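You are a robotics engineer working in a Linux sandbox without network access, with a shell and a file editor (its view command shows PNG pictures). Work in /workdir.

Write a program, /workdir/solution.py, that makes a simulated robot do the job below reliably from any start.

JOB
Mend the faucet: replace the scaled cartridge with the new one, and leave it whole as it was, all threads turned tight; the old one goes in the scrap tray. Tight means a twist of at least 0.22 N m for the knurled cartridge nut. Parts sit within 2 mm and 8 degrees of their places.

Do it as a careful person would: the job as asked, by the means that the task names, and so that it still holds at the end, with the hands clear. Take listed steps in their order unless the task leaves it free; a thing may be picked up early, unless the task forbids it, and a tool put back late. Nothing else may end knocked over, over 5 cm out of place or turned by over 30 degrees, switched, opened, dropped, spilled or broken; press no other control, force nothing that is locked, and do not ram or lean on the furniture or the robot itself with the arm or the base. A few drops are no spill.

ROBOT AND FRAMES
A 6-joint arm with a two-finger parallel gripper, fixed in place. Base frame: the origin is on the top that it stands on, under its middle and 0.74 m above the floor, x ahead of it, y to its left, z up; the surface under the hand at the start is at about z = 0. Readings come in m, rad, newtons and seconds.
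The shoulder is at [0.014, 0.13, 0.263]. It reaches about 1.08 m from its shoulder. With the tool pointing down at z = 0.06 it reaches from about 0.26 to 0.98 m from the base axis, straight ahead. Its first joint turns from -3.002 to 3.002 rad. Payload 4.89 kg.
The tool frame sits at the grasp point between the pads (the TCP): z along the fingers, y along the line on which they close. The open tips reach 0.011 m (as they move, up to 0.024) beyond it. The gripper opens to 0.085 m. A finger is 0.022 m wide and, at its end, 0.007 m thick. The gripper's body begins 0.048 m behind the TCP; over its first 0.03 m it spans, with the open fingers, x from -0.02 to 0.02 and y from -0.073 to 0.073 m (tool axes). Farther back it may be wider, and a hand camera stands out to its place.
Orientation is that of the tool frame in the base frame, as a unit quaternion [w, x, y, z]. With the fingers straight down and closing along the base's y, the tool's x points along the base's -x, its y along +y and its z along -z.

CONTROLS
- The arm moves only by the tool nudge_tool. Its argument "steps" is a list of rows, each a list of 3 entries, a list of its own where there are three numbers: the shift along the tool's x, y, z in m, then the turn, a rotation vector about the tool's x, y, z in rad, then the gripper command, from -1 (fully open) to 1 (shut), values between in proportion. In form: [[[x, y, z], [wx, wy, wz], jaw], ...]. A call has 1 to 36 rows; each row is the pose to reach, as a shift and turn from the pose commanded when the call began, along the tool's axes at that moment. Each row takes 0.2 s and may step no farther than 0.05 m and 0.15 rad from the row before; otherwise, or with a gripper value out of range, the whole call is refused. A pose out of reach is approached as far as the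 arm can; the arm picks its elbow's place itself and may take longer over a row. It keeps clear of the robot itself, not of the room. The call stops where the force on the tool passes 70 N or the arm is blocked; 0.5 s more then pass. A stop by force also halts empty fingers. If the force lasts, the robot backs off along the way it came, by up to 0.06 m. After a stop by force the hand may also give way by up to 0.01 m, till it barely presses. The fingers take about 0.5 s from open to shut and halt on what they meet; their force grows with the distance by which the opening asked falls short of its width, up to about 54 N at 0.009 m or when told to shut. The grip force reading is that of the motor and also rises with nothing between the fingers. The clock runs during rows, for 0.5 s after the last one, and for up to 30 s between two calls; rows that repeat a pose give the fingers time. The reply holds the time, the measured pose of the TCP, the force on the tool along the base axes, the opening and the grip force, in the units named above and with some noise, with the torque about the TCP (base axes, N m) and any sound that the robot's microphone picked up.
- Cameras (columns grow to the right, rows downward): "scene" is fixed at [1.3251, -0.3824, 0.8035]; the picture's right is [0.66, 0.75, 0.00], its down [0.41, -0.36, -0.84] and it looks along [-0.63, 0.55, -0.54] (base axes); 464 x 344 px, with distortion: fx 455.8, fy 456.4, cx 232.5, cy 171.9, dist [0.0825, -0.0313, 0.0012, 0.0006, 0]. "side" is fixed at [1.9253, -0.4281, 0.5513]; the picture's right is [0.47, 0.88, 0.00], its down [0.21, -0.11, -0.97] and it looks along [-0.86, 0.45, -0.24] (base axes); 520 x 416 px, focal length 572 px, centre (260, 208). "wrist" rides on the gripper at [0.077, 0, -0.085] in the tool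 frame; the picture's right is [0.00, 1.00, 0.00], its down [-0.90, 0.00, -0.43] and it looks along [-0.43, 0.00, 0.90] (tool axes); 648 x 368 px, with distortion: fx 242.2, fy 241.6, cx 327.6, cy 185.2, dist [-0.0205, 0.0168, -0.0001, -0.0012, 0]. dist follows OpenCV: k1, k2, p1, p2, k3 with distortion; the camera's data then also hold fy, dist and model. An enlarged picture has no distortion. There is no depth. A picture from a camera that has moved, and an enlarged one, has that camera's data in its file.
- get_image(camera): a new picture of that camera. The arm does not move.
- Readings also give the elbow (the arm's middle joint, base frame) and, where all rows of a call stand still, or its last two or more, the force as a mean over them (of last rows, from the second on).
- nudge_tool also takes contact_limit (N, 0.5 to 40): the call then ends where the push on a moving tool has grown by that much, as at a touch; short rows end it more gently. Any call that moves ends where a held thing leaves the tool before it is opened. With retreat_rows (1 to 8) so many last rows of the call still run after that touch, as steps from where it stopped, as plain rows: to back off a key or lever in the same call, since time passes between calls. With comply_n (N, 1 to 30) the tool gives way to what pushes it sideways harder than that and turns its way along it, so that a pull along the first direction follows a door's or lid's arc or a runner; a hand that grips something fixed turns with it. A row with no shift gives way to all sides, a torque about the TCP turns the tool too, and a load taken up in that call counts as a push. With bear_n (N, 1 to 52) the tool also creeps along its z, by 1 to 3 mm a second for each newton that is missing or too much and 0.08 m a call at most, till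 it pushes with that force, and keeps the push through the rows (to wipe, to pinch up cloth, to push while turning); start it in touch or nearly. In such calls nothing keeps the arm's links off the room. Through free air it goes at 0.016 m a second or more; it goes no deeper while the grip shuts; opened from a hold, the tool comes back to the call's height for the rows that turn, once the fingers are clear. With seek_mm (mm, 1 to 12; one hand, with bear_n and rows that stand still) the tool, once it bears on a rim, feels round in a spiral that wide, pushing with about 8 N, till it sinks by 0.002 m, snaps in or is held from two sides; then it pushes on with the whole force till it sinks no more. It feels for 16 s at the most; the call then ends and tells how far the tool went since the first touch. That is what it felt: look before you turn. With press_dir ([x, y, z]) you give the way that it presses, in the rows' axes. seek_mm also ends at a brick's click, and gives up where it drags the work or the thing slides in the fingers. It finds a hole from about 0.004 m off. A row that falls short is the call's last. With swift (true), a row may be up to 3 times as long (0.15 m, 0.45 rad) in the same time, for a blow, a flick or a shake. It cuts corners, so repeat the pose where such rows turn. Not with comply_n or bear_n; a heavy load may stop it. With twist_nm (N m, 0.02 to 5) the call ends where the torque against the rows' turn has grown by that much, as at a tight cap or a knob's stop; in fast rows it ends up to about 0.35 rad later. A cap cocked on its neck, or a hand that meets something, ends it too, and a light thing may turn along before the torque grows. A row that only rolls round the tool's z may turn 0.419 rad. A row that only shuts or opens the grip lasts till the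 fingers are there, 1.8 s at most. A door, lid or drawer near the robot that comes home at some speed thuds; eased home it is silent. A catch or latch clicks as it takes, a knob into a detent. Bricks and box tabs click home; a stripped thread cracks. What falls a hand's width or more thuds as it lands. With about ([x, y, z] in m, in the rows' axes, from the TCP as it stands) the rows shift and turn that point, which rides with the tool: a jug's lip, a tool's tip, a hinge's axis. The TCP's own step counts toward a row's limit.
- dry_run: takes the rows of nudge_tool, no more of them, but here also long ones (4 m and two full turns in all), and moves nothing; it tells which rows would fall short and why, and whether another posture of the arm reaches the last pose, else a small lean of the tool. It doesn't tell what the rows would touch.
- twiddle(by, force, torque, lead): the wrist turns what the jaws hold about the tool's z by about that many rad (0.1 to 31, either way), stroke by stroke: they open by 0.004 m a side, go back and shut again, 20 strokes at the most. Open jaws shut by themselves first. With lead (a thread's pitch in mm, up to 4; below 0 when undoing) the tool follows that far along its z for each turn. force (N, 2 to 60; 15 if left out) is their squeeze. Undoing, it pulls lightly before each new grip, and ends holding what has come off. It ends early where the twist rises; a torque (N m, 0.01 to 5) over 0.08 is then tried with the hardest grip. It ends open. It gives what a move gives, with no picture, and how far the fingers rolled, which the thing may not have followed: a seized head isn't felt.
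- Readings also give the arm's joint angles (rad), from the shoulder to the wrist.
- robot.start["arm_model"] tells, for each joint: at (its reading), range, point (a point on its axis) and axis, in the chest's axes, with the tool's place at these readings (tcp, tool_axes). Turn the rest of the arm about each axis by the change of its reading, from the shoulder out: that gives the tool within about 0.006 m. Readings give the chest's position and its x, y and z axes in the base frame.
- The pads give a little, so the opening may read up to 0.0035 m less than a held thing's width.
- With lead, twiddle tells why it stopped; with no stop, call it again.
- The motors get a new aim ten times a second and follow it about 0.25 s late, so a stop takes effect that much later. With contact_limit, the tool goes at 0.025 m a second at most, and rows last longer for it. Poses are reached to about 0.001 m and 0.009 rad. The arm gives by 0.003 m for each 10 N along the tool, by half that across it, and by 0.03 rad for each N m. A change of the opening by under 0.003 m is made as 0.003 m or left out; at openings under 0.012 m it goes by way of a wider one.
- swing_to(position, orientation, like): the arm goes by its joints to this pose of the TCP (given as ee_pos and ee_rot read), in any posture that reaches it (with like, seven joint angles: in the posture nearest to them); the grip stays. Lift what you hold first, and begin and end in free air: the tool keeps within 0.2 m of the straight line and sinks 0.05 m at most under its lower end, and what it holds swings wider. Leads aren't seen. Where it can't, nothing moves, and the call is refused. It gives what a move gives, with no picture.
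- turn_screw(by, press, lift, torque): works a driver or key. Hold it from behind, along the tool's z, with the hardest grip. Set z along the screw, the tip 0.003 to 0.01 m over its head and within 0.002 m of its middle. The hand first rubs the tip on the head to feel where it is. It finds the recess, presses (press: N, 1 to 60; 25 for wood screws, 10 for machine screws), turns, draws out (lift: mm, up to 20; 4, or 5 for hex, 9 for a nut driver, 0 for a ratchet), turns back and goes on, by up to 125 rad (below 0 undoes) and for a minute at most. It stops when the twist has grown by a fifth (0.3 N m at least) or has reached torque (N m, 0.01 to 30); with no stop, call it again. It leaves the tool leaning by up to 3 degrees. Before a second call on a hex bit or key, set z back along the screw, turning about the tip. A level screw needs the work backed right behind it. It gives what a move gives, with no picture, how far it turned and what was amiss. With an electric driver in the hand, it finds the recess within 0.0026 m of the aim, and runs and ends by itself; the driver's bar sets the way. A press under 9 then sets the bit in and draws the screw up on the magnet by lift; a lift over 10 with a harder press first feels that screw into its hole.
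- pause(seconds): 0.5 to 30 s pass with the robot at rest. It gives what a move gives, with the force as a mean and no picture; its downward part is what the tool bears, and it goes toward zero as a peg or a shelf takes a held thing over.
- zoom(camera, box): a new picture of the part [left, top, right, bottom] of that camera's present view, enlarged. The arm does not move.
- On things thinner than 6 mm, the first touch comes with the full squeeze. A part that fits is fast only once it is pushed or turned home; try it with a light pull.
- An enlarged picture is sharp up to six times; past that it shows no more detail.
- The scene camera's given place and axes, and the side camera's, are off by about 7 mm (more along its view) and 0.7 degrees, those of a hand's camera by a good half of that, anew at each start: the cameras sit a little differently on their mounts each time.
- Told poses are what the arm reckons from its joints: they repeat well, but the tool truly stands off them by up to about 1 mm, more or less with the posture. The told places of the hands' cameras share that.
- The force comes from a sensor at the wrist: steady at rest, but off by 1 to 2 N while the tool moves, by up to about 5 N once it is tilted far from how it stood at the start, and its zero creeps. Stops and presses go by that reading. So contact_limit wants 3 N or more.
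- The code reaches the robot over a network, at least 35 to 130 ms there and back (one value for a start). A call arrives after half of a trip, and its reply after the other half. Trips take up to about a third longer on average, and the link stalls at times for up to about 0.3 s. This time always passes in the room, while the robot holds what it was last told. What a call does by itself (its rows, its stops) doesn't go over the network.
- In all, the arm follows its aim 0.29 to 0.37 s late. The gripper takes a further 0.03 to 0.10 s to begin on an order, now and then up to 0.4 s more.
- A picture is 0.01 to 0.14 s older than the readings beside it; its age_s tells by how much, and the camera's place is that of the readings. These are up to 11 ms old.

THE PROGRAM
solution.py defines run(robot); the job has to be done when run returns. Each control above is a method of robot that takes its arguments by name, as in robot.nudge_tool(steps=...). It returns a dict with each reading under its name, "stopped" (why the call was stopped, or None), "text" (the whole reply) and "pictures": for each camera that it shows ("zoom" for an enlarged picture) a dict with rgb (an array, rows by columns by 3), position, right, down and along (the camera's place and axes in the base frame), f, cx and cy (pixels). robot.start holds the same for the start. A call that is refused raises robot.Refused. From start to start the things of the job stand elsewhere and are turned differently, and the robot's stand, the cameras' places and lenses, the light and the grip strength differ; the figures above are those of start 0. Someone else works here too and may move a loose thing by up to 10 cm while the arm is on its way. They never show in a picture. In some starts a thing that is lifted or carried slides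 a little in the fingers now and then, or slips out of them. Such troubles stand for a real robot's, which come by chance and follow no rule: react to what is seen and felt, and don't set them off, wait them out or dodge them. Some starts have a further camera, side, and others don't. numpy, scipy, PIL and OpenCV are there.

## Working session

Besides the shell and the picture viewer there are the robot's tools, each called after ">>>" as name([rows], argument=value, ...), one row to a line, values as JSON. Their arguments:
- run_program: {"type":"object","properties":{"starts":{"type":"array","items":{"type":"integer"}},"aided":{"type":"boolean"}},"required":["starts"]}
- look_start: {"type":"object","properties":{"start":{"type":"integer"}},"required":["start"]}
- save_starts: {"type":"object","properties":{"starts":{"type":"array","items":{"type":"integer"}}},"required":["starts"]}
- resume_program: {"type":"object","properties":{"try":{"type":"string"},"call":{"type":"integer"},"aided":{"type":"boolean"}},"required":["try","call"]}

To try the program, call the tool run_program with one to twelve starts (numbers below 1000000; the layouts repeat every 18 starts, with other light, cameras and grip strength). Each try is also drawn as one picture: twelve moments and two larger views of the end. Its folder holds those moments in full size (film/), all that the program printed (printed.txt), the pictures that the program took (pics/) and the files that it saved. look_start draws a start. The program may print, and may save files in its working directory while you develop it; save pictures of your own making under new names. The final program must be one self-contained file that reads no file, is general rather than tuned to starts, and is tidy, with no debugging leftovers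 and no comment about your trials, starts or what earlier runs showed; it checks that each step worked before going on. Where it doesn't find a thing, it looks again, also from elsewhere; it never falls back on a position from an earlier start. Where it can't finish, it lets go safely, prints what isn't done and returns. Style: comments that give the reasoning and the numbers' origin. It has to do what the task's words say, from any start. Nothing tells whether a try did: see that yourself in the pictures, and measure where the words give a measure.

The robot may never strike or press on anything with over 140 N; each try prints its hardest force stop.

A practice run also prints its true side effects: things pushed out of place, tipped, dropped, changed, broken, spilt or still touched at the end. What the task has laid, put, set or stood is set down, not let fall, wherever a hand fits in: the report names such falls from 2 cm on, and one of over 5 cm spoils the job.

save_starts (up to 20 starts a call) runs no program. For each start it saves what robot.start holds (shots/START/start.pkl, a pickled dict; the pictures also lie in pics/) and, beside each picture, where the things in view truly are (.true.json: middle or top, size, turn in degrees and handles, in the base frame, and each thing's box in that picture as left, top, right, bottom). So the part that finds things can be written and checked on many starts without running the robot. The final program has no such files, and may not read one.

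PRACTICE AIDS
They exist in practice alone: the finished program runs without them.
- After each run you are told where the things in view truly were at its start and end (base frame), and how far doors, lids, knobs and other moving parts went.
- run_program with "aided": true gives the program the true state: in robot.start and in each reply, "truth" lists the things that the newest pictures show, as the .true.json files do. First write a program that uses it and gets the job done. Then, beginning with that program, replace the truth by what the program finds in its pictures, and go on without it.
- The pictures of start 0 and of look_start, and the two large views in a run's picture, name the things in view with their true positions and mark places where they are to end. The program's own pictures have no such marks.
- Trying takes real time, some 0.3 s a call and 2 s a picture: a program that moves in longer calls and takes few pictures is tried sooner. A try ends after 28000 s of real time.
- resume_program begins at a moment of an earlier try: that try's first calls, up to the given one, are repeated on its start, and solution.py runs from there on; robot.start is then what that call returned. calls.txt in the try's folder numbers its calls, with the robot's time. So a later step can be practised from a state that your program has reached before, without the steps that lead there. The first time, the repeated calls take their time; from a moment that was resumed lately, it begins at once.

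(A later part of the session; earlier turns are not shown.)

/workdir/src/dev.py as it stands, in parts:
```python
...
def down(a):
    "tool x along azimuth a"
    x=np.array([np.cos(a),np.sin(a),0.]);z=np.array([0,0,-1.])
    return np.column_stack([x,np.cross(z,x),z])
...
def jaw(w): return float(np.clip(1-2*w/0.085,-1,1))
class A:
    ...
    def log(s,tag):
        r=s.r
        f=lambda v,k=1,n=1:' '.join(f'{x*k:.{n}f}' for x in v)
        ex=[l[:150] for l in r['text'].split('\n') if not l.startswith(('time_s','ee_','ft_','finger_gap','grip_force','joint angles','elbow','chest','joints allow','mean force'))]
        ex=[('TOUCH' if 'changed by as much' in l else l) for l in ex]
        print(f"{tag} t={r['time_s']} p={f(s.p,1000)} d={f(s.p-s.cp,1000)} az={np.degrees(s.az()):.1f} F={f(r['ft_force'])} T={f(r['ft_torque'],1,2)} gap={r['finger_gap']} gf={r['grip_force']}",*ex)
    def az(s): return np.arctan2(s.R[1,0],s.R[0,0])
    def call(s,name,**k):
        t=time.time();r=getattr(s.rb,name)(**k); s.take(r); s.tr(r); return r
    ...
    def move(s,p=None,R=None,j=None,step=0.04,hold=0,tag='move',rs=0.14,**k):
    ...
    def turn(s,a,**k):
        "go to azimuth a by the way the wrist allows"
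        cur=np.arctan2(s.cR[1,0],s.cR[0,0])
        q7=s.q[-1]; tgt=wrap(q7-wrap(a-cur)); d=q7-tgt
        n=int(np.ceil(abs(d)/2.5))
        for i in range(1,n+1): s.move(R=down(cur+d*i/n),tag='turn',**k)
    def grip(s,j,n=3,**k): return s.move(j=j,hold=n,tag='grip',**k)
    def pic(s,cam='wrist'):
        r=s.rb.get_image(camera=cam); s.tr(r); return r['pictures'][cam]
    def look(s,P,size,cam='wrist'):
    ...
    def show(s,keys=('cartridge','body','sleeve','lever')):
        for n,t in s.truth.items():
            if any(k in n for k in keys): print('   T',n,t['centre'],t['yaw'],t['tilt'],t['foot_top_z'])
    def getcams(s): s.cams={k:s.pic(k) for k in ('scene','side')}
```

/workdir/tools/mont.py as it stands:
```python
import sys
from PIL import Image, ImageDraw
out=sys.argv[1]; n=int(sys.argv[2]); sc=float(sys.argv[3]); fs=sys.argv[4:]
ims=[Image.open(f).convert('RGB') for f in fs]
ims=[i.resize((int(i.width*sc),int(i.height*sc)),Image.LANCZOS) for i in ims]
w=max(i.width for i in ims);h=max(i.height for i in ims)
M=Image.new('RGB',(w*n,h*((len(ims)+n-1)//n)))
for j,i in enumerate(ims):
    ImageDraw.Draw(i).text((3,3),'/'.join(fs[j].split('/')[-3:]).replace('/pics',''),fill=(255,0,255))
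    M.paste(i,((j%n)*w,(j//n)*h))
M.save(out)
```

>>> resume_program(try="runs/006_start1", call=55, aided=true)

```text
start 1: the program ran to its end; ended at 210 s after 36 calls; force stops 0; side effects: none; picture: runs/007_start1/film.png
truly, at the start (base frame, m): mixer faucet body middle [0.467, 0.208, 0.057], turned -9.0 degrees; new cartridge middle [0.64, 0.343, 0.041], turned -143.0 degrees; faucet sleeve middle [0.472, 0.24, 0.105], turned -9.0 degrees; mixer faucet lever middle [0.468, 0.212, 0.137], turned -9.0 degrees; mixer scrap top [0.443, 0.376, 0.016], turned -61.0 degrees; beige work board middle [0.464, 0.282, 0.006], turned 0.0 degrees; scrap tray middle [0.443, 0.376, 0.023], turned -61.0 degrees; mesh strainer middle [0.84, 0.1, 0.01], turned -9.0 degrees
truly, at the end (base frame, m): mixer faucet body middle [0.467, 0.208, 0.057], turned -9.0 degrees; new cartridge middle [0.64, 0.343, 0.041], turned -143.0 degrees; knurled cartridge nut middle [0.35, 0.199, 0.024], turned 171.0 degrees; faucet sleeve middle [0.58, 0.201, 0.029], turned -9.0 degrees; mixer faucet lever middle [0.325, 0.292, 0.025], turned -9.0 degrees; scaled cartridge middle [0.444, 0.376, 0.045], turned -9.0 degrees; mixer scrap top [0.443, 0.376, 0.016], turned -61.0 degrees; beige work board middle [0.464, 0.282, 0.006], turned 0.0 degrees; scrap tray middle [0.443, 0.376, 0.023], turned -61.0 degrees; faucet leaflet middle [0.455, 0.582, 0.133], turned 0.0 degrees; mesh strainer middle [0.84, 0.1, 0.01], turned -9.0 degrees
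 p=349.7 199.7 190.6 d=-0.3 -0.3 0.6 az=-99.0 F=0.6 0.3 -0.6 T=-0.06 0.10 0.00 gap=0.0547 gf=0.1
move t=189.3 p=472.1 240.4 169.5 d=0.1 0.3 -0.5 az=-8.7 F=-0.2 0.6 0.0 T=-0.08 -0.01 -0.01 gap=0.0547 gf=0.0
move t=191.0 p=472.0 240.2 144.9 d=0.0 0.1 -0.1 az=-8.8 F=0.5 -0.2 0.2 T=0.03 0.09 0.02 gap=0.03 gf=0.0
grip t=192.3 p=472.0 240.2 145.0 d=0.0 0.1 0.0 az=-8.8 F=0.1 -0.4 -0.1 T=0.07 0.04 0.01 gap=0.008 gf=64.4
move t=193.4 p=472.3 240.1 146.8 d=0.3 0.0 -0.2 az=-8.8 F=0.2 -0.7 -0.6 T=0.09 0.04 0.02 gap=0.008 gf=65.1
move t=194.3 p=472.2 240.2 148.9 d=0.2 0.1 -0.1 az=-8.8 F=-0.2 -0.3 -0.6 T=0.04 -0.01 0.00 gap=0.008 gf=64.7
move t=195.3 p=472.3 240.2 150.7 d=0.3 0.1 -0.3 az=-8.8 F=0.5 -0.3 -0.7 T=0.04 0.08 0.00 gap=0.008 gf=64.6
move t=196.2 p=472.2 240.1 152.9 d=0.2 0.0 -0.1 az=-8.8 F=0.3 -0.6 -0.6 T=0.08 0.04 0.00 gap=0.008 gf=65.0
move t=197.4 p=472.2 240.1 200.1 d=0.2 0.0 0.1 az=-8.8 F=-0.1 -0.4 -1.5 T=0.08 -0.01 0.00 gap=0.008 gf=64.5
   T mixer faucet body [0.467, 0.208, 0.057] -9.0 0 [0.012, 0.102]
   T new cartridge [0.64, 0.343, 0.041] -143.0 0 [0.012, 0.07]
   T knurled cartridge nut [0.35, 0.199, 0.024] 171.0 0 [0.012, 0.035]
   T faucet sleeve [0.58, 0.201, 0.029] -9.0 0 [0.012, 0.045]
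   T mixer faucet lever [0.325, 0.292, 0.025] -9.0 0 [0.012, 0.038]
   T scaled cartridge [0.473, 0.24, 0.162] -9.0 0 [0.133, 0.191]
move t=199.2 p=442.5 376.6 200.5 d=-0.5 0.6 0.5 az=-8.8 F=0.1 -0.5 0.1 T=0.07 0.02 0.00 gap=0.008 gf=64.7
move t=200.6 p=442.7 376.1 94.7 d=-0.3 0.1 -0.3 az=-8.8 F=0.2 -0.3 0.2 T=0.05 0.04 0.01 gap=0.008 gf=64.5
move t=202.4 p=442.8 375.9 82.7 d=-0.2 -0.1 12.7 az=-8.8 F=1.0 0.1 0.8 T=0.01 0.12 0.03 gap=0.008 gf=65.1 TOUCH
grip t=203.8 p=442.8 375.9 82.7 d=0.0 0.0 0.0 az=-8.8 F=0.5 -0.3 0.0 T=0.04 0.10 0.02 gap=0.0405 gf=0.0
move t=205.1 p=442.2 376.2 190.2 d=-0.8 0.2 0.2 az=-8.8 F=-0.1 -0.4 -0.5 T=0.05 -0.01 -0.01 gap=0.0405 gf=0.1
move t=206.6 p=471.2 240.9 160.2 d=-0.8 0.8 0.2 az=-8.8 F=0.5 -0.9 -0.3 T=0.14 0.09 0.01 gap=0.0405 gf=0.1
move t=209.9 p=471.3 241.0 160.0 d=-0.7 0.9 0.0 az=-98.9 F=0.0 -0.2 -0.6 T=0.01 0.02 0.00 gap=0.0405 gf=0.0
   T mixer faucet body [0.467, 0.208, 0.057] -9.0 0 [0.012, 0.102]
   T new cartridge [0.64, 0.343, 0.041] -143.0 0 [0.012, 0.07]
   T knurled cartridge nut [0.35, 0.199, 0.024] 171.0 0 [0.012, 0.035]
   T faucet sleeve [0.58, 0.201, 0.029] -9.0 0 [0.012, 0.045]
   T mixer faucet lever [0.325, 0.292, 0.025] -9.0 0 [0.012, 0.038]
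   T scaled cartridge [0.444, 0.376, 0.045] -9.0 0 [0.016, 0.074]
```

```bash
cd /workdir; d=$(ls -d runs/* | tail -1); cat $d/printed.txt; tail -1 $d/calls.txt; python3 tools/mont.py view/m.png 3 0.8 $(ls $d/pics/*zoom.png)
```

```text
move t=175.5 p=471.1 240.2 169.8 d=-0.9 0.1 -0.2 az=-20.0 F=0.5 0.3 -1.1 T=-0.05 0.06 -0.01 gap=0.0388 gf=63.7
move t=178.2 p=472.1 239.8 190.2 d=0.1 -0.3 0.2 az=-98.6 F=-0.1 -0.2 -0.8 T=0.02 -0.01 -0.01 gap=0.0388 gf=64.0
move t=180.2 p=349.6 199.5 189.5 d=-0.4 -0.5 -0.5 az=-99.0 F=0.7 -0.6 -0.1 T=0.07 0.10 0.02 gap=0.0388 gf=63.8
move t=181.7 p=350.2 199.0 44.6 d=0.2 -1.0 -0.4 az=-99.0 F=0.2 -0.1 -0.9 T=-0.01 0.03 0.01 gap=0.0388 gf=63.6
move t=183.2 p=350.3 199.4 36.5 d=0.3 -0.6 16.5 az=-99.0 F=0.5 -0.7 -0.8 T=0.11 0.08 0.02 gap=0.0388 gf=63.5 TOUCH
grip t=184.6 p=350.3 199.4 36.5 d=0.0 0.0 0.0 az=-99.0 F=0.2 -0.6 -0.5 T=0.09 0.04 0.03 gap=0.0547 gf=0.1
move t=186.1 p=349.7 199.7 190.6 d=-0.3 -0.3 0.6 az=-99.0 F=0.6 0.3 -0.6 T=-0.06 0.10 0.00 gap=0.0547 gf=0.1
move t=189.3 p=472.1 240.4 169.5 d=0.1 0.3 -0.5 az=-8.7 F=-0.2 0.6 0.0 T=-0.08 -0.01 -0.01 gap=0.0547 gf=0.0
move t=191.0 p=472.0 240.2 144.9 d=0.0 0.1 -0.1 az=-8.8 F=0.5 -0.2 0.2 T=0.03 0.09 0.02 gap=0.03 gf=0.0
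grip t=192.3 p=472.0 240.2 145.0 d=0.0 0.1 0.0 az=-8.8 F=0.1 -0.4 -0.1 T=0.07 0.04 0.01 gap=0.008 gf=64.4
move t=193.4 p=472.3 240.1 146.8 d=0.3 0.0 -0.2 az=-8.8 F=0.2 -0.7 -0.6 T=0.09 0.04 0.02 gap=0.008 gf=65.1
move t=194.3 p=472.2 240.2 148.9 d=0.2 0.1 -0.1 az=-8.8 F=-0.2 -0.3 -0.6 T=0.04 -0.01 0.00 gap=0.008 gf=64.7
move t=195.3 p=472.3 240.2 150.7 d=0.3 0.1 -0.3 az=-8.8 F=0.5 -0.3 -0.7 T=0.04 0.08 0.00 gap=0.008 gf=64.6
move t=196.2 p=472.2 240.1 152.9 d=0.2 0.0 -0.1 az=-8.8 F=0.3 -0.6 -0.6 T=0.08 0.04 0.00 gap=0.008 gf=65.0
move t=197.4 p=472.2 240.1 200.1 d=0.2 0.0 0.1 az=-8.8 F=-0.1 -0.4 -1.5 T=0.08 -0.01 0.00 gap=0.008 gf=64.5
   T mixer faucet body [0.467, 0.208, 0.057] -9.0 0 [0.012, 0.102]
   T new cartridge [0.64, 0.343, 0.041] -143.0 0 [0.012, 0.07]
   T knurled cartridge nut [0.35, 0.199, 0.024] 171.0 0 [0.012, 0.035]
   T faucet sleeve [0.58, 0.201, 0.029] -9.0 0 [0.012, 0.045]
   T mixer faucet lever [0.325, 0.292, 0.025] -9.0 0 [0.012, 0.038]
   T scaled cartridge [0.473, 0.24, 0.162] -9.0 0 [0.133, 0.191]
move t=199.2 p=442.5 376.6 200.5 d=-0.5 0.6 0.5 az=-8.8 F=0.1 -0.5 0.1 T=0.07 0.02 0.00 gap=0.008 gf=64.7
move t=200.6 p=442.7 376.1 94.7 d=-0.3 0.1 -0.3 az=-8.8 F=0.2 -0.3 0.2 T=0.05 0.04 0.01 gap=0.008 gf=64.5
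move t=202.4 p=442.8 375.9 82.7 d=-0.2 -0.1 12.7 az=-8.8 F=1.0 0.1 0.8 T=0.01 0.12 0.03 gap=0.008 gf=65.1 TOUCH
grip t=203.8 p=442.8 375.9 82.7 d=0.0 0.0 0.0 az=-8.8 F=0.5 -0.3 0.0 T=0.04 0.10 0.02 gap=0.0405 gf=0.0
move t=205.1 p=442.2 376.2 190.2 d=-0.8 0.2 0.2 az=-8.8 F=-0.1 -0.4 -0.5 T=0.05 -0.01 -0.01 gap=0.0405 gf=0.1
move t=206.6 p=471.2 240.9 160.2 d=-0.8 0.8 0.2 az=-8.8 F=0.5 -0.9 -0.3 T=0.14 0.09 0.01 gap=0.0405 gf=0.1
move t=209.9 p=471.3 241.0 160.0 d=-0.7 0.9 0.0 az=-98.9 F=0.0 -0.2 -0.6 T=0.01 0.02 0.00 gap=0.0405 gf=0.0
   T mixer faucet body [0.467, 0.208, 0.057] -9.0 0 [0.012, 0.102]
   T new cartridge [0.64, 0.343, 0.041] -143.0 0 [0.012, 0.07]
   T knurled cartridge nut [0.35, 0.199, 0.024] 171.0 0 [0.012, 0.035]
   T faucet sleeve [0.58, 0.201, 0.029] -9.0 0 [0.012, 0.045]
   T mixer faucet lever [0.325, 0.292, 0.025] -9.0 0 [0.012, 0.038]
   T scaled cartridge [0.444, 0.376, 0.045] -9.0 0 [0.016, 0.074]
91 210.3 s zoom
```

View /workdir/view/m.png

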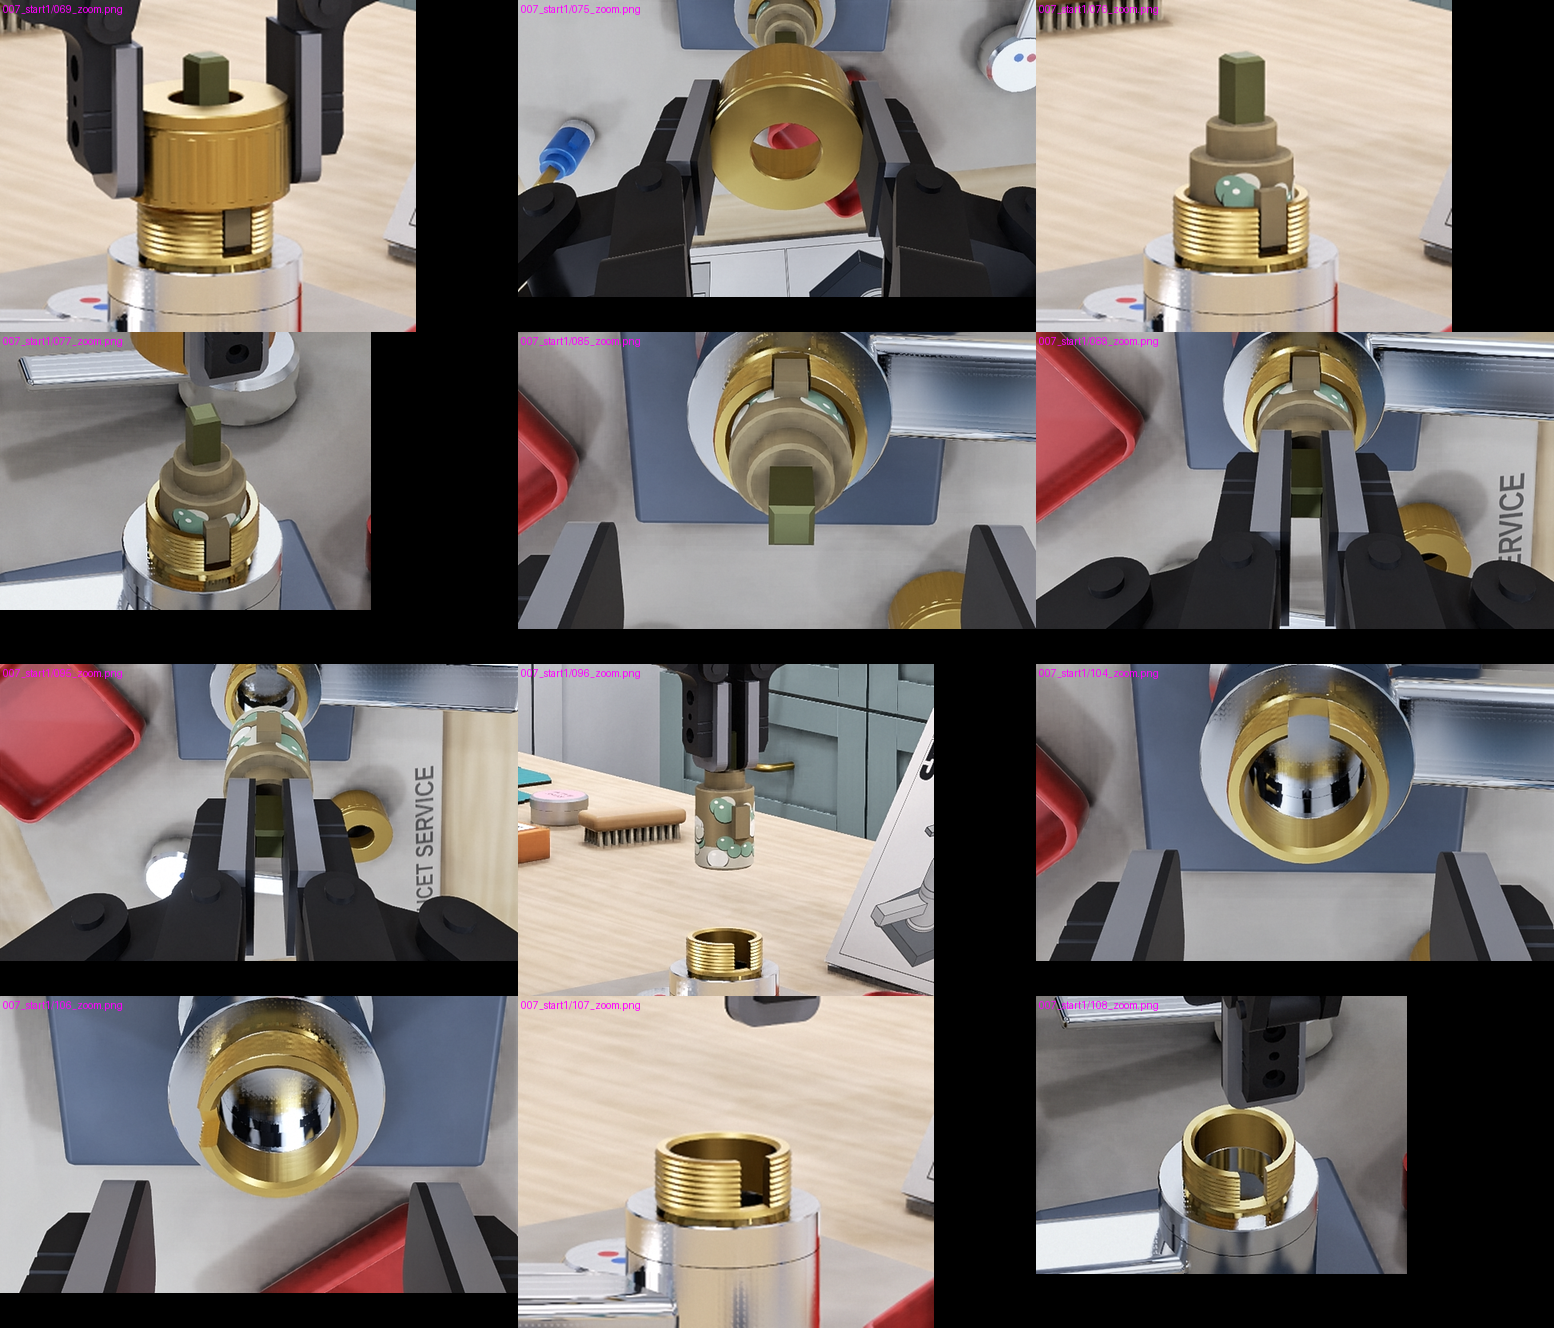

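```bash
cd /workdir; cat > src/e1.py <<'E'
def run(robot):
    a=A(robot); a.cams={k:v for k,v in robot.start['pictures'].items()}
    a.show(); a.call('pause',seconds=3); a.getcams(); a.show()
    c=np.array(a.truth['new cartridge']['centre'])
    a.look(c,0.12,'scene');a.look(c,0.12,'side')
    a.move([c[0],c[1]-0.05,0.2],down(-np.pi/2)); a.pic(); a.look(c,0.1); a.show(('new','leaflet'))
E
cat src/dev.py src/e1.py > solution.py
```

```text
(no output)
```

>>> run_program(starts=[17,35,53], aided=true)

```text
start 17: the program ran to its end; ended at 7 s after 8 calls; force stops 0; side effects: none; picture: runs/008_start17/film.png
truly, at the start (base frame, m): mixer faucet body middle [0.346, 0.143, 0.057], turned -33.0 degrees; new cartridge middle [0.457, 0.394, 0.023], turned 176.0 degrees; faucet sleeve middle [0.364, 0.171, 0.105], turned -33.0 degrees; mixer faucet lever middle [0.349, 0.147, 0.137], turned -33.0 degrees; mixer scrap top [0.596, 0.223, 0.016], turned -92.0 degrees; scrap tray middle [0.596, 0.223, 0.023], turned -92.0 degrees; mesh strainer middle [0.74, 0.05, 0.01], turned -9.0 degrees; beige work board middle [0.391, 0.218, 0.006], turned -2.0 degrees
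truly, at the end (base frame, m): mixer faucet body middle [0.346, 0.143, 0.057], turned -33.0 degrees; new cartridge middle [0.457, 0.394, 0.023], turned 176.0 degrees; faucet sleeve middle [0.364, 0.171, 0.105], turned -33.0 degrees; mixer faucet lever middle [0.349, 0.147, 0.137], turned -33.0 degrees; mixer scrap top [0.596, 0.223, 0.016], turned -92.0 degrees; faucet leaflet middle [0.343, 0.515, 0.133], turned -6.0 degrees; beige work board middle [0.391, 0.218, 0.006], turned -2.0 degrees; scrap tray middle [0.596, 0.223, 0.023], turned -92.0 degrees
   T mixer faucet body [0.346, 0.143, 0.057] -33.0 0 [0.012, 0.102]
   T new cartridge [0.457, 0.394, 0.023] 176.0 65 [0.0, 0.047]
   T faucet sleeve [0.364, 0.171, 0.105] -33.0 0 [0.088, 0.121]
   T mixer faucet lever [0.349, 0.147, 0.137] -33.0 0 [0.124, 0.15]
   T mixer faucet body [0.346, 0.143, 0.057] -33.0 0 [0.012, 0.102]
   T new cartridge [0.457, 0.394, 0.023] 176.0 65 [0.0, 0.047]
   T faucet sleeve [0.364, 0.171, 0.105] -33.0 0 [0.088, 0.121]
   T mixer faucet lever [0.349, 0.147, 0.137] -33.0 0 [0.124, 0.15]
move t=6.9 p=457.0 344.0 199.2 d=0.0 -0.0 -0.8 az=-89.9 F=0.4 -0.5 0.3 T=0.10 0.08 0.02 gap=0.0852 gf=0.1
   T new cartridge [0.457, 0.394, 0.023] 176.0 65 [0.0, 0.047]
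   T faucet leaflet [0.343, 0.515, 0.133] -6.0 0 [0.0, 0.265]

start 35: the program ran to its end; ended at 7 s after 8 calls; force stops 0; side effects: none; picture: runs/008_start35/film.png
truly, at the start (base frame, m): mixer faucet body middle [0.346, 0.143, 0.057], turned -33.0 degrees; new cartridge middle [0.457, 0.394, 0.023], turned 176.0 degrees; faucet sleeve middle [0.364, 0.171, 0.105], turned -33.0 degrees; mixer faucet lever middle [0.349, 0.147, 0.137], turned -33.0 degrees; mixer scrap top [0.596, 0.223, 0.016], turned -92.0 degrees; beige work board middle [0.391, 0.218, 0.006], turned -2.0 degrees; scrap tray middle [0.596, 0.223, 0.023], turned -92.0 degrees; mesh strainer middle [0.74, 0.05, 0.01], turned -9.0 degrees
truly, at the end (base frame, m): mixer faucet body middle [0.346, 0.143, 0.057], turned -33.0 degrees; new cartridge middle [0.457, 0.394, 0.023], turned 176.0 degrees; faucet sleeve middle [0.364, 0.171, 0.105], turned -33.0 degrees; mixer faucet lever middle [0.349, 0.147, 0.137], turned -33.0 degrees; mixer scrap top [0.596, 0.223, 0.016], turned -92.0 degrees; faucet leaflet middle [0.343, 0.515, 0.133], turned -6.0 degrees; beige work board middle [0.391, 0.218, 0.006], turned -2.0 degrees; scrap tray middle [0.596, 0.223, 0.023], turned -92.0 degrees
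   T mixer faucet body [0.346, 0.143, 0.057] -33.0 0 [0.012, 0.102]
   T new cartridge [0.457, 0.394, 0.023] 176.0 65 [0.0, 0.047]
   T faucet sleeve [0.364, 0.171, 0.105] -33.0 0 [0.088, 0.121]
   T mixer faucet lever [0.349, 0.147, 0.137] -33.0 0 [0.124, 0.15]
   T mixer faucet body [0.346, 0.143, 0.057] -33.0 0 [0.012, 0.102]
   T new cartridge [0.457, 0.394, 0.023] 176.0 65 [0.0, 0.047]
   T faucet sleeve [0.364, 0.171, 0.105] -33.0 0 [0.088, 0.121]
   T mixer faucet lever [0.349, 0.147, 0.137] -33.0 0 [0.124, 0.15]
move t=6.9 p=456.8 344.3 200.0 d=-0.2 0.3 0.0 az=-90.0 F=0.1 -0.4 -0.3 T=0.04 0.01 0.00 gap=0.0851 gf=0.1
   T new cartridge [0.457, 0.394, 0.023] 176.0 65 [0.0, 0.047]
   T faucet leaflet [0.343, 0.515, 0.133] -6.0 0 [0.0, 0.265]

start 53: the program ran to its end; ended at 7 s after 8 calls; force stops 0; side effects: none; picture: runs/008_start53/film.png
truly, at the start (base frame, m): mixer faucet body middle [0.346, 0.143, 0.057], turned -33.0 degrees; new cartridge middle [0.457, 0.394, 0.023], turned 176.0 degrees; faucet sleeve middle [0.364, 0.171, 0.105], turned -33.0 degrees; mixer faucet lever middle [0.349, 0.147, 0.137], turned -33.0 degrees; mixer scrap top [0.597, 0.222, 0.016], turned -92.0 degrees; faucet leaflet middle [0.343, 0.515, 0.133], turned -6.0 degrees
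truly, at the end (base frame, m): mixer faucet body middle [0.346, 0.143, 0.057], turned -33.0 degrees; new cartridge middle [0.457, 0.394, 0.023], turned 176.0 degrees; faucet sleeve middle [0.364, 0.171, 0.105], turned -33.0 degrees; mixer faucet lever middle [0.349, 0.147, 0.137], turned -33.0 degrees; mixer scrap top [0.597, 0.222, 0.016], turned -92.0 degrees; faucet leaflet middle [0.343, 0.515, 0.133], turned -6.0 degrees; beige work board middle [0.391, 0.218, 0.006], turned -2.0 degrees; scrap tray middle [0.597, 0.222, 0.023], turned -92.0 degrees
   T mixer faucet body [0.346, 0.143, 0.057] -33.0 0 [0.012, 0.102]
   T new cartridge [0.457, 0.394, 0.023] 176.0 65 [0.0, 0.047]
   T faucet sleeve [0.364, 0.171, 0.105] -33.0 0 [0.088, 0.121]
   T mixer faucet lever [0.349, 0.147, 0.137] -33.0 0 [0.124, 0.15]
   T mixer faucet body [0.346, 0.143, 0.057] -33.0 0 [0.012, 0.102]
   T new cartridge [0.457, 0.394, 0.023] 176.0 65 [0.0, 0.047]
   T faucet sleeve [0.364, 0.171, 0.105] -33.0 0 [0.088, 0.121]
   T mixer faucet lever [0.349, 0.147, 0.137] -33.0 0 [0.124, 0.15]
move t=6.8 p=457.2 343.4 199.3 d=0.2 -0.6 -0.7 az=-89.8 F=0.3 -0.2 -0.3 T=0.02 0.05 0.00 gap=0.0851 gf=0.0
   T new cartridge [0.457, 0.394, 0.023] 176.0 65 [0.0, 0.047]
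   T faucet leaflet [0.343, 0.515, 0.133] -6.0 0 [0.0, 0.265]
```

```bash
cd /workdir; for d in $(ls -d runs/* | tail -3); do grep "new\|leaf" $d/printed.txt; done; python3 tools/mont.py view/m.png 4 0.7 $(for d in $(ls -d runs/* | tail -3); do ls $d/pics/*.png | tail -4; done)
```

```text
   T new cartridge [0.457, 0.394, 0.023] 176.0 65 [0.0, 0.047]
   T new cartridge [0.457, 0.394, 0.023] 176.0 65 [0.0, 0.047]
   T new cartridge [0.457, 0.394, 0.023] 176.0 65 [0.0, 0.047]
   T faucet leaflet [0.343, 0.515, 0.133] -6.0 0 [0.0, 0.265]
   T new cartridge [0.457, 0.394, 0.023] 176.0 65 [0.0, 0.047]
   T new cartridge [0.457, 0.394, 0.023] 176.0 65 [0.0, 0.047]
   T new cartridge [0.457, 0.394, 0.023] 176.0 65 [0.0, 0.047]
   T faucet leaflet [0.343, 0.515, 0.133] -6.0 0 [0.0, 0.265]
   T new cartridge [0.457, 0.394, 0.023] 176.0 65 [0.0, 0.047]
   T new cartridge [0.457, 0.394, 0.023] 176.0 65 [0.0, 0.047]
   T new cartridge [0.457, 0.394, 0.023] 176.0 65 [0.0, 0.047]
   T faucet leaflet [0.343, 0.515, 0.133] -6.0 0 [0.0, 0.265]
```

View /workdir/view/m.png

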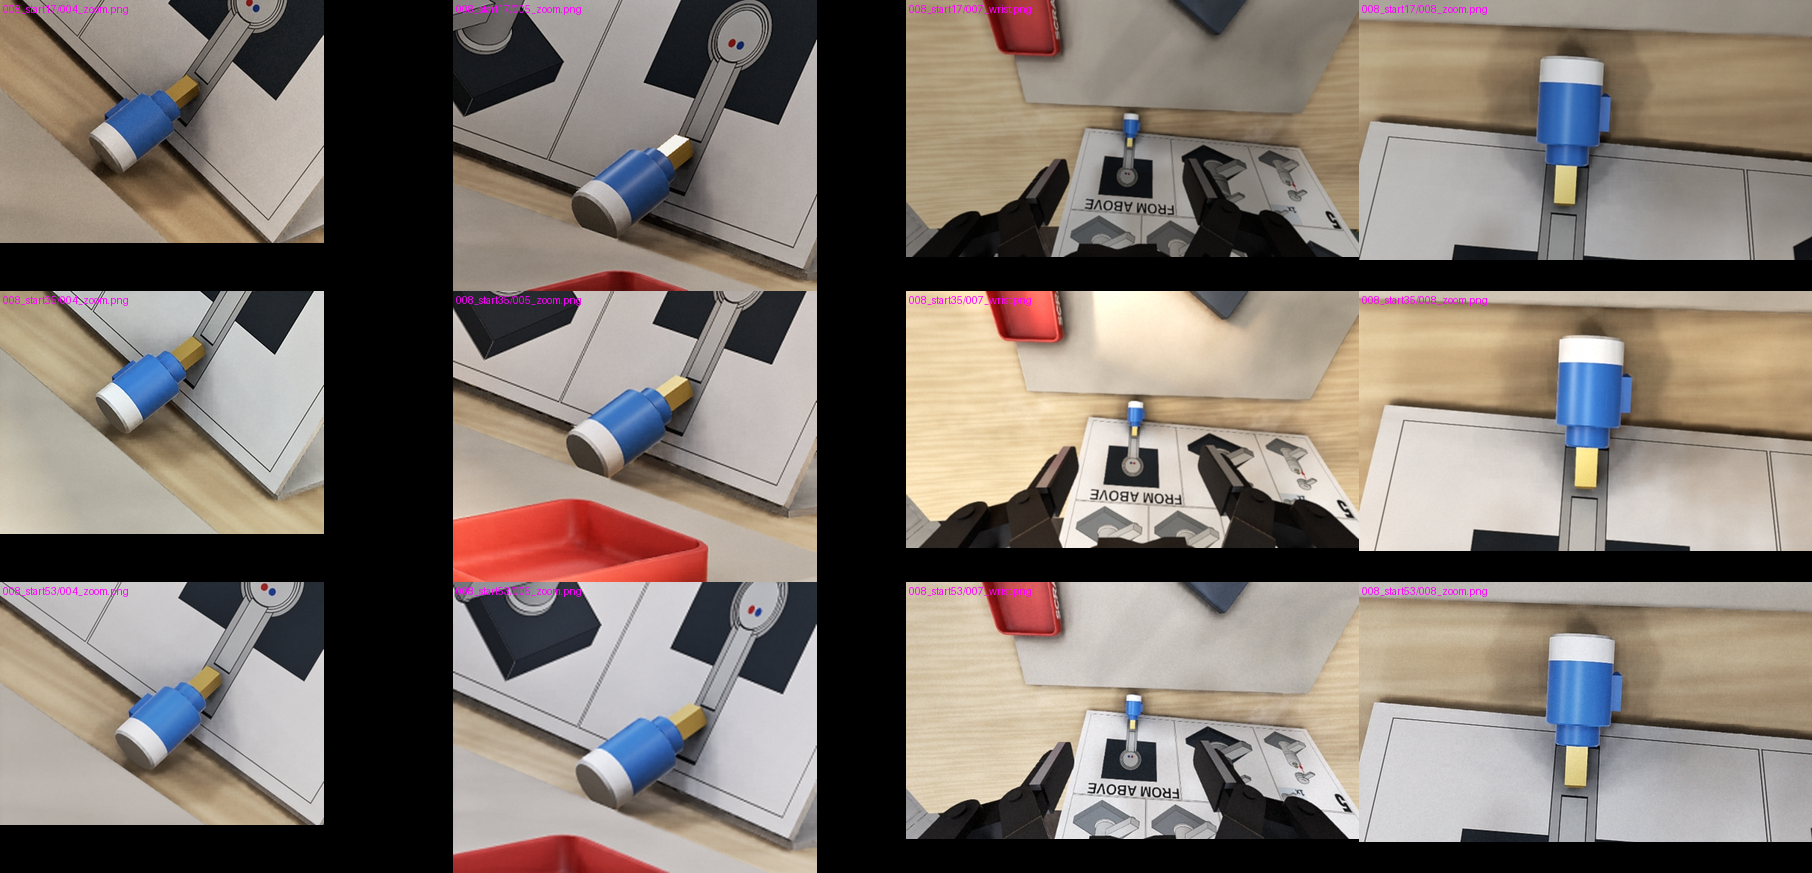

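```bash
cd /workdir; cat > src/e2.py <<'E'
def settle(a,p,R,n=2):
    for i in range(n):
        e=p-a.p; w=Rot.from_matrix(R@a.R.T).as_rotvec()
        if np.linalg.norm(e)<0.00025 and np.linalg.norm(w)<0.004: break
        a.move(a.cp+e,Rot.from_rotvec(w).as_matrix()@a.cR,tag='settle')
        print('      resid',(a.p-p)*1000,Rot.from_matrix(R@a.R.T).as_rotvec())
def roll(a,d,step=0.41,tag='roll',**k):
    "d: about tool z"
    n=int(np.ceil(abs(d)/step))
    a.call('nudge_tool',steps=[[[0,0,0],[0,0,d*i/n],a.j] for i in range(1,n+1)],**k)
    a.cR=a.cR@Rot.from_rotvec([0,0,d]).as_matrix(); a.log(tag+f' q7={a.q[-1]}')
    if a.r['stopped']: a.cR=a.R.copy()
def run(robot):
    a=A(robot); a.cams={k:v for k,v in robot.start['pictures'].items()}
    T=a.truth; c=np.array(T['faucet sleeve']['centre']); yaw=np.radians(T['mixer faucet lever']['yaw'])
    sp=yaw-np.pi/2; D=down(sp)
    X=lambda z:np.array([c[0],c[1],z]); Z=lambda z:np.array([0,0,z])
    L=np.array([0.33,0.32,0]);S=np.array([0.58,0.2,0]);N=np.array([0.35,0.2,0]);TR=np.array([0.443,0.376,0])
    def park(P,z,w):
        a.move(P+Z(.19)); a.move(P+Z(z+.005)); a.move(P+Z(z-.005),contact_limit=3,step=0.005); a.grip(jaw(w),0); p=a.p.copy(); a.move(P+Z(.19)); return p
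    a.move(X(.25),D); a.move(X(.149),j=jaw(.06)); settle(a,X(.149),D); a.grip(1,0); a.move(X(.159),step=.003); a.move(X(.19))
    pL=park(L,.037,.06)
    a.move(X(.17)); a.move(X(.115)); settle(a,X(.115),D); a.grip(1,0); a.move(X(.125),step=.003); a.move(X(.19))
    pS=park(S,.039,.06)
    a.move(X(.17)); roll(a,2.9-a.q[-1]); a.move(X(.117),j=jaw(.05)); settle(a,X(.117),down(a.az()))
    for i in range(6):
        a.grip(1,0)
        if i==0:
            for k in range(5): roll(a,-0.02,step=.02)
        a.move(a.cp+Z(.001))
        roll(a,-2.9-a.q[-1])
        a.move(a.cp+Z(.0025))
        a.look(X(.11),0.08,'side');a.show(('nut','body'))
        if a.r['ft_force'][2]>-3: break
        a.move(a.cp-Z(.0021)); a.grip(jaw(.05),0); roll(a,2.9-a.q[-1])
    a.move(X(.19)); a.turn(sp)
    pN=park(N,.035,.055)
    a.move(X(.17),down(yaw)); a.move(X(.145),j=jaw(.03)); a.grip(1,0); a.move(X(.19))
    park(TR,.083,.03)
    t=T['new cartridge']; ky=np.radians(t['yaw']); C=np.array(t['centre'])-0.0015*np.array([np.cos(ky),np.sin(ky),0]); C[2]=0
    a.move(C+Z(.19)); a.turn(ky); a.move(C+Z(.079)); settle(a,C+Z(.079),down(ky)); a.grip(1,0); a.move(C+Z(.19)); a.move(X(.19)); a.turn(yaw)
    a.move(X(.174)); settle(a,X(.174),down(yaw)); a.look(X(.12),.07); a.show(('new','body'))
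    a.move(X(.14),contact_limit=5,step=.003);a.look(X(.11),0.08,'side');a.show(('new','body'))
E
cat src/dev.py src/e2.py > solution.py
```

```text
(no output)
```

>>> run_program(starts=[1], aided=true)

```text
start 1: the program ran to its end; ended at 145 s after 94 calls; force stops 0; side effects: mixer cartridge is still touched; picture: runs/009_start1/film.png
truly, at the start (base frame, m): mixer faucet body middle [0.467, 0.208, 0.057], turned -9.0 degrees; new cartridge middle [0.64, 0.343, 0.041], turned -143.0 degrees; faucet sleeve middle [0.472, 0.24, 0.105], turned -9.0 degrees; mixer faucet lever middle [0.468, 0.212, 0.137], turned -9.0 degrees; mixer scrap top [0.443, 0.376, 0.016], turned -61.0 degrees; beige work board middle [0.464, 0.282, 0.006], turned 0.0 degrees; scrap tray middle [0.443, 0.376, 0.023], turned -61.0 degrees; mesh strainer middle [0.84, 0.1, 0.01], turned -9.0 degrees
truly, at the end (base frame, m): mixer faucet body middle [0.466, 0.208, 0.057], turned -9.0 degrees; new cartridge middle [0.473, 0.24, 0.107], turned -9.0 degrees; knurled cartridge nut middle [0.351, 0.201, 0.024], turned 142.0 degrees; faucet sleeve middle [0.579, 0.2, 0.029], turned -9.0 degrees; mixer faucet lever middle [0.326, 0.292, 0.025], turned -9.0 degrees; scaled cartridge middle [0.443, 0.376, 0.045], turned -9.0 degrees; mixer scrap top [0.443, 0.376, 0.016], turned -61.0 degrees; beige work board middle [0.464, 0.282, 0.006], turned 0.0 degrees; scrap tray middle [0.443, 0.376, 0.023], turned -61.0 degrees; faucet leaflet middle [0.455, 0.582, 0.133], turned 0.0 degrees; mesh strainer middle [0.84, 0.1, 0.01], turned -9.0 degrees
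6 0.04 -0.01 gap=0.008 gf=64.7
move t=115.3 p=442.0 375.8 190.1 d=-1.0 -0.2 0.1 az=-8.8 F=-0.2 -0.7 -0.3 T=0.09 -0.01 0.01 gap=0.008 gf=64.7
move t=116.7 p=441.7 375.1 88.1 d=-1.3 -0.9 0.1 az=-8.8 F=-0.2 -0.4 -0.3 T=0.03 -0.01 0.01 gap=0.008 gf=64.6
move t=118.1 p=442.3 375.9 83.2 d=-0.7 -0.1 5.2 az=-8.8 F=0.2 -0.3 0.8 T=0.04 0.03 0.02 gap=0.008 gf=64.6 TOUCH
grip t=119.2 p=442.3 375.9 83.2 d=0.0 0.0 0.0 az=-8.8 F=0.4 -0.3 0.3 T=0.02 0.07 0.02 gap=0.0304 gf=0.0
move t=120.5 p=442.1 375.9 189.9 d=-0.9 -0.1 -0.1 az=-8.8 F=0.6 0.0 -0.4 T=-0.01 0.10 -0.01 gap=0.0304 gf=0.0
move t=122.5 p=641.3 344.4 190.0 d=0.1 0.5 0.0 az=-8.9 F=-0.2 -0.6 -1.1 T=0.07 -0.03 0.00 gap=0.0304 gf=0.0
turn t=126.6 p=641.1 344.5 189.9 d=-0.1 0.6 -0.1 az=-142.8 F=-0.2 -0.1 -1.1 T=-0.01 -0.03 -0.01 gap=0.0304 gf=0.1
move t=128.0 p=640.9 343.6 79.1 d=-0.3 -0.3 0.1 az=-142.7 F=0.3 -0.7 0.0 T=0.08 0.04 0.00 gap=0.0304 gf=0.1
settle t=128.9 p=641.2 344.7 78.7 d=-0.3 0.5 -0.2 az=-143.2 F=0.5 -0.1 0.0 T=0.00 0.08 0.00 gap=0.0304 gf=0.1
      resid [ 0.002   0.7973 -0.3   ] [-0.0006  0.0019  0.0029]
settle t=129.9 p=640.9 343.4 79.0 d=-0.6 -0.0 -0.2 az=-143.2 F=0.1 -0.7 -0.3 T=0.08 0.02 0.00 gap=0.0304 gf=0.1
      resid [-0.298  -0.5027  0.    ] [-0.0006  0.0019  0.0029]
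grip t=131.0 p=640.9 343.6 79.2 d=-0.6 0.2 0.0 az=-143.2 F=0.1 -0.6 -0.5 T=0.06 0.01 0.01 gap=0.008 gf=64.3
move t=132.3 p=640.5 344.5 190.9 d=-0.7 0.6 0.9 az=-143.2 F=-0.1 -0.2 -0.4 T=0.02 0.01 -0.02 gap=0.008 gf=64.4
move t=134.1 p=471.6 240.2 190.2 d=-0.4 0.2 0.2 az=-143.2 F=0.3 -0.4 -0.1 T=0.04 0.06 0.01 gap=0.008 gf=64.9
turn t=138.2 p=471.4 240.2 190.6 d=-0.6 0.2 0.6 az=-8.9 F=0.0 -0.4 -0.4 T=0.03 0.00 0.00 gap=0.008 gf=64.6
move t=139.2 p=471.8 240.3 174.3 d=-0.2 0.3 0.3 az=-8.9 F=-0.5 -0.5 -0.3 T=0.08 -0.05 0.01 gap=0.008 gf=64.3
settle t=140.1 p=471.8 240.3 174.5 d=-0.4 0.6 0.8 az=-8.9 F=-0.7 -0.6 -0.3 T=0.09 -0.09 0.01 gap=0.008 gf=64.6
      resid [-0.2  0.3  0.5] [ 0.0018 -0.0022 -0.0009]
settle t=141.1 p=472.8 239.9 173.7 d=0.4 0.5 0.5 az=-8.9 F=0.3 -0.5 0.2 T=0.06 0.05 0.00 gap=0.008 gf=64.9
      resid [ 0.8 -0.1 -0.3] [ 0.0018 -0.0022 -0.0009]
   T mixer faucet body [0.466, 0.208, 0.057] -9.0 0 [0.012, 0.102]
   T new cartridge [0.474, 0.24, 0.136] -9.0 0 [0.107, 0.165]
move t=144.4 p=472.1 239.7 145.2 d=0.1 -0.3 5.2 az=-9.1 F=-0.3 -0.3 0.8 T=0.03 -0.05 0.01 gap=0.008 gf=64.8 TOUCH
   T mixer faucet body [0.466, 0.208, 0.057] -9.0 0 [0.012, 0.102]
   T new cartridge [0.473, 0.24, 0.107] -9.0 0 [0.078, 0.136]
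```

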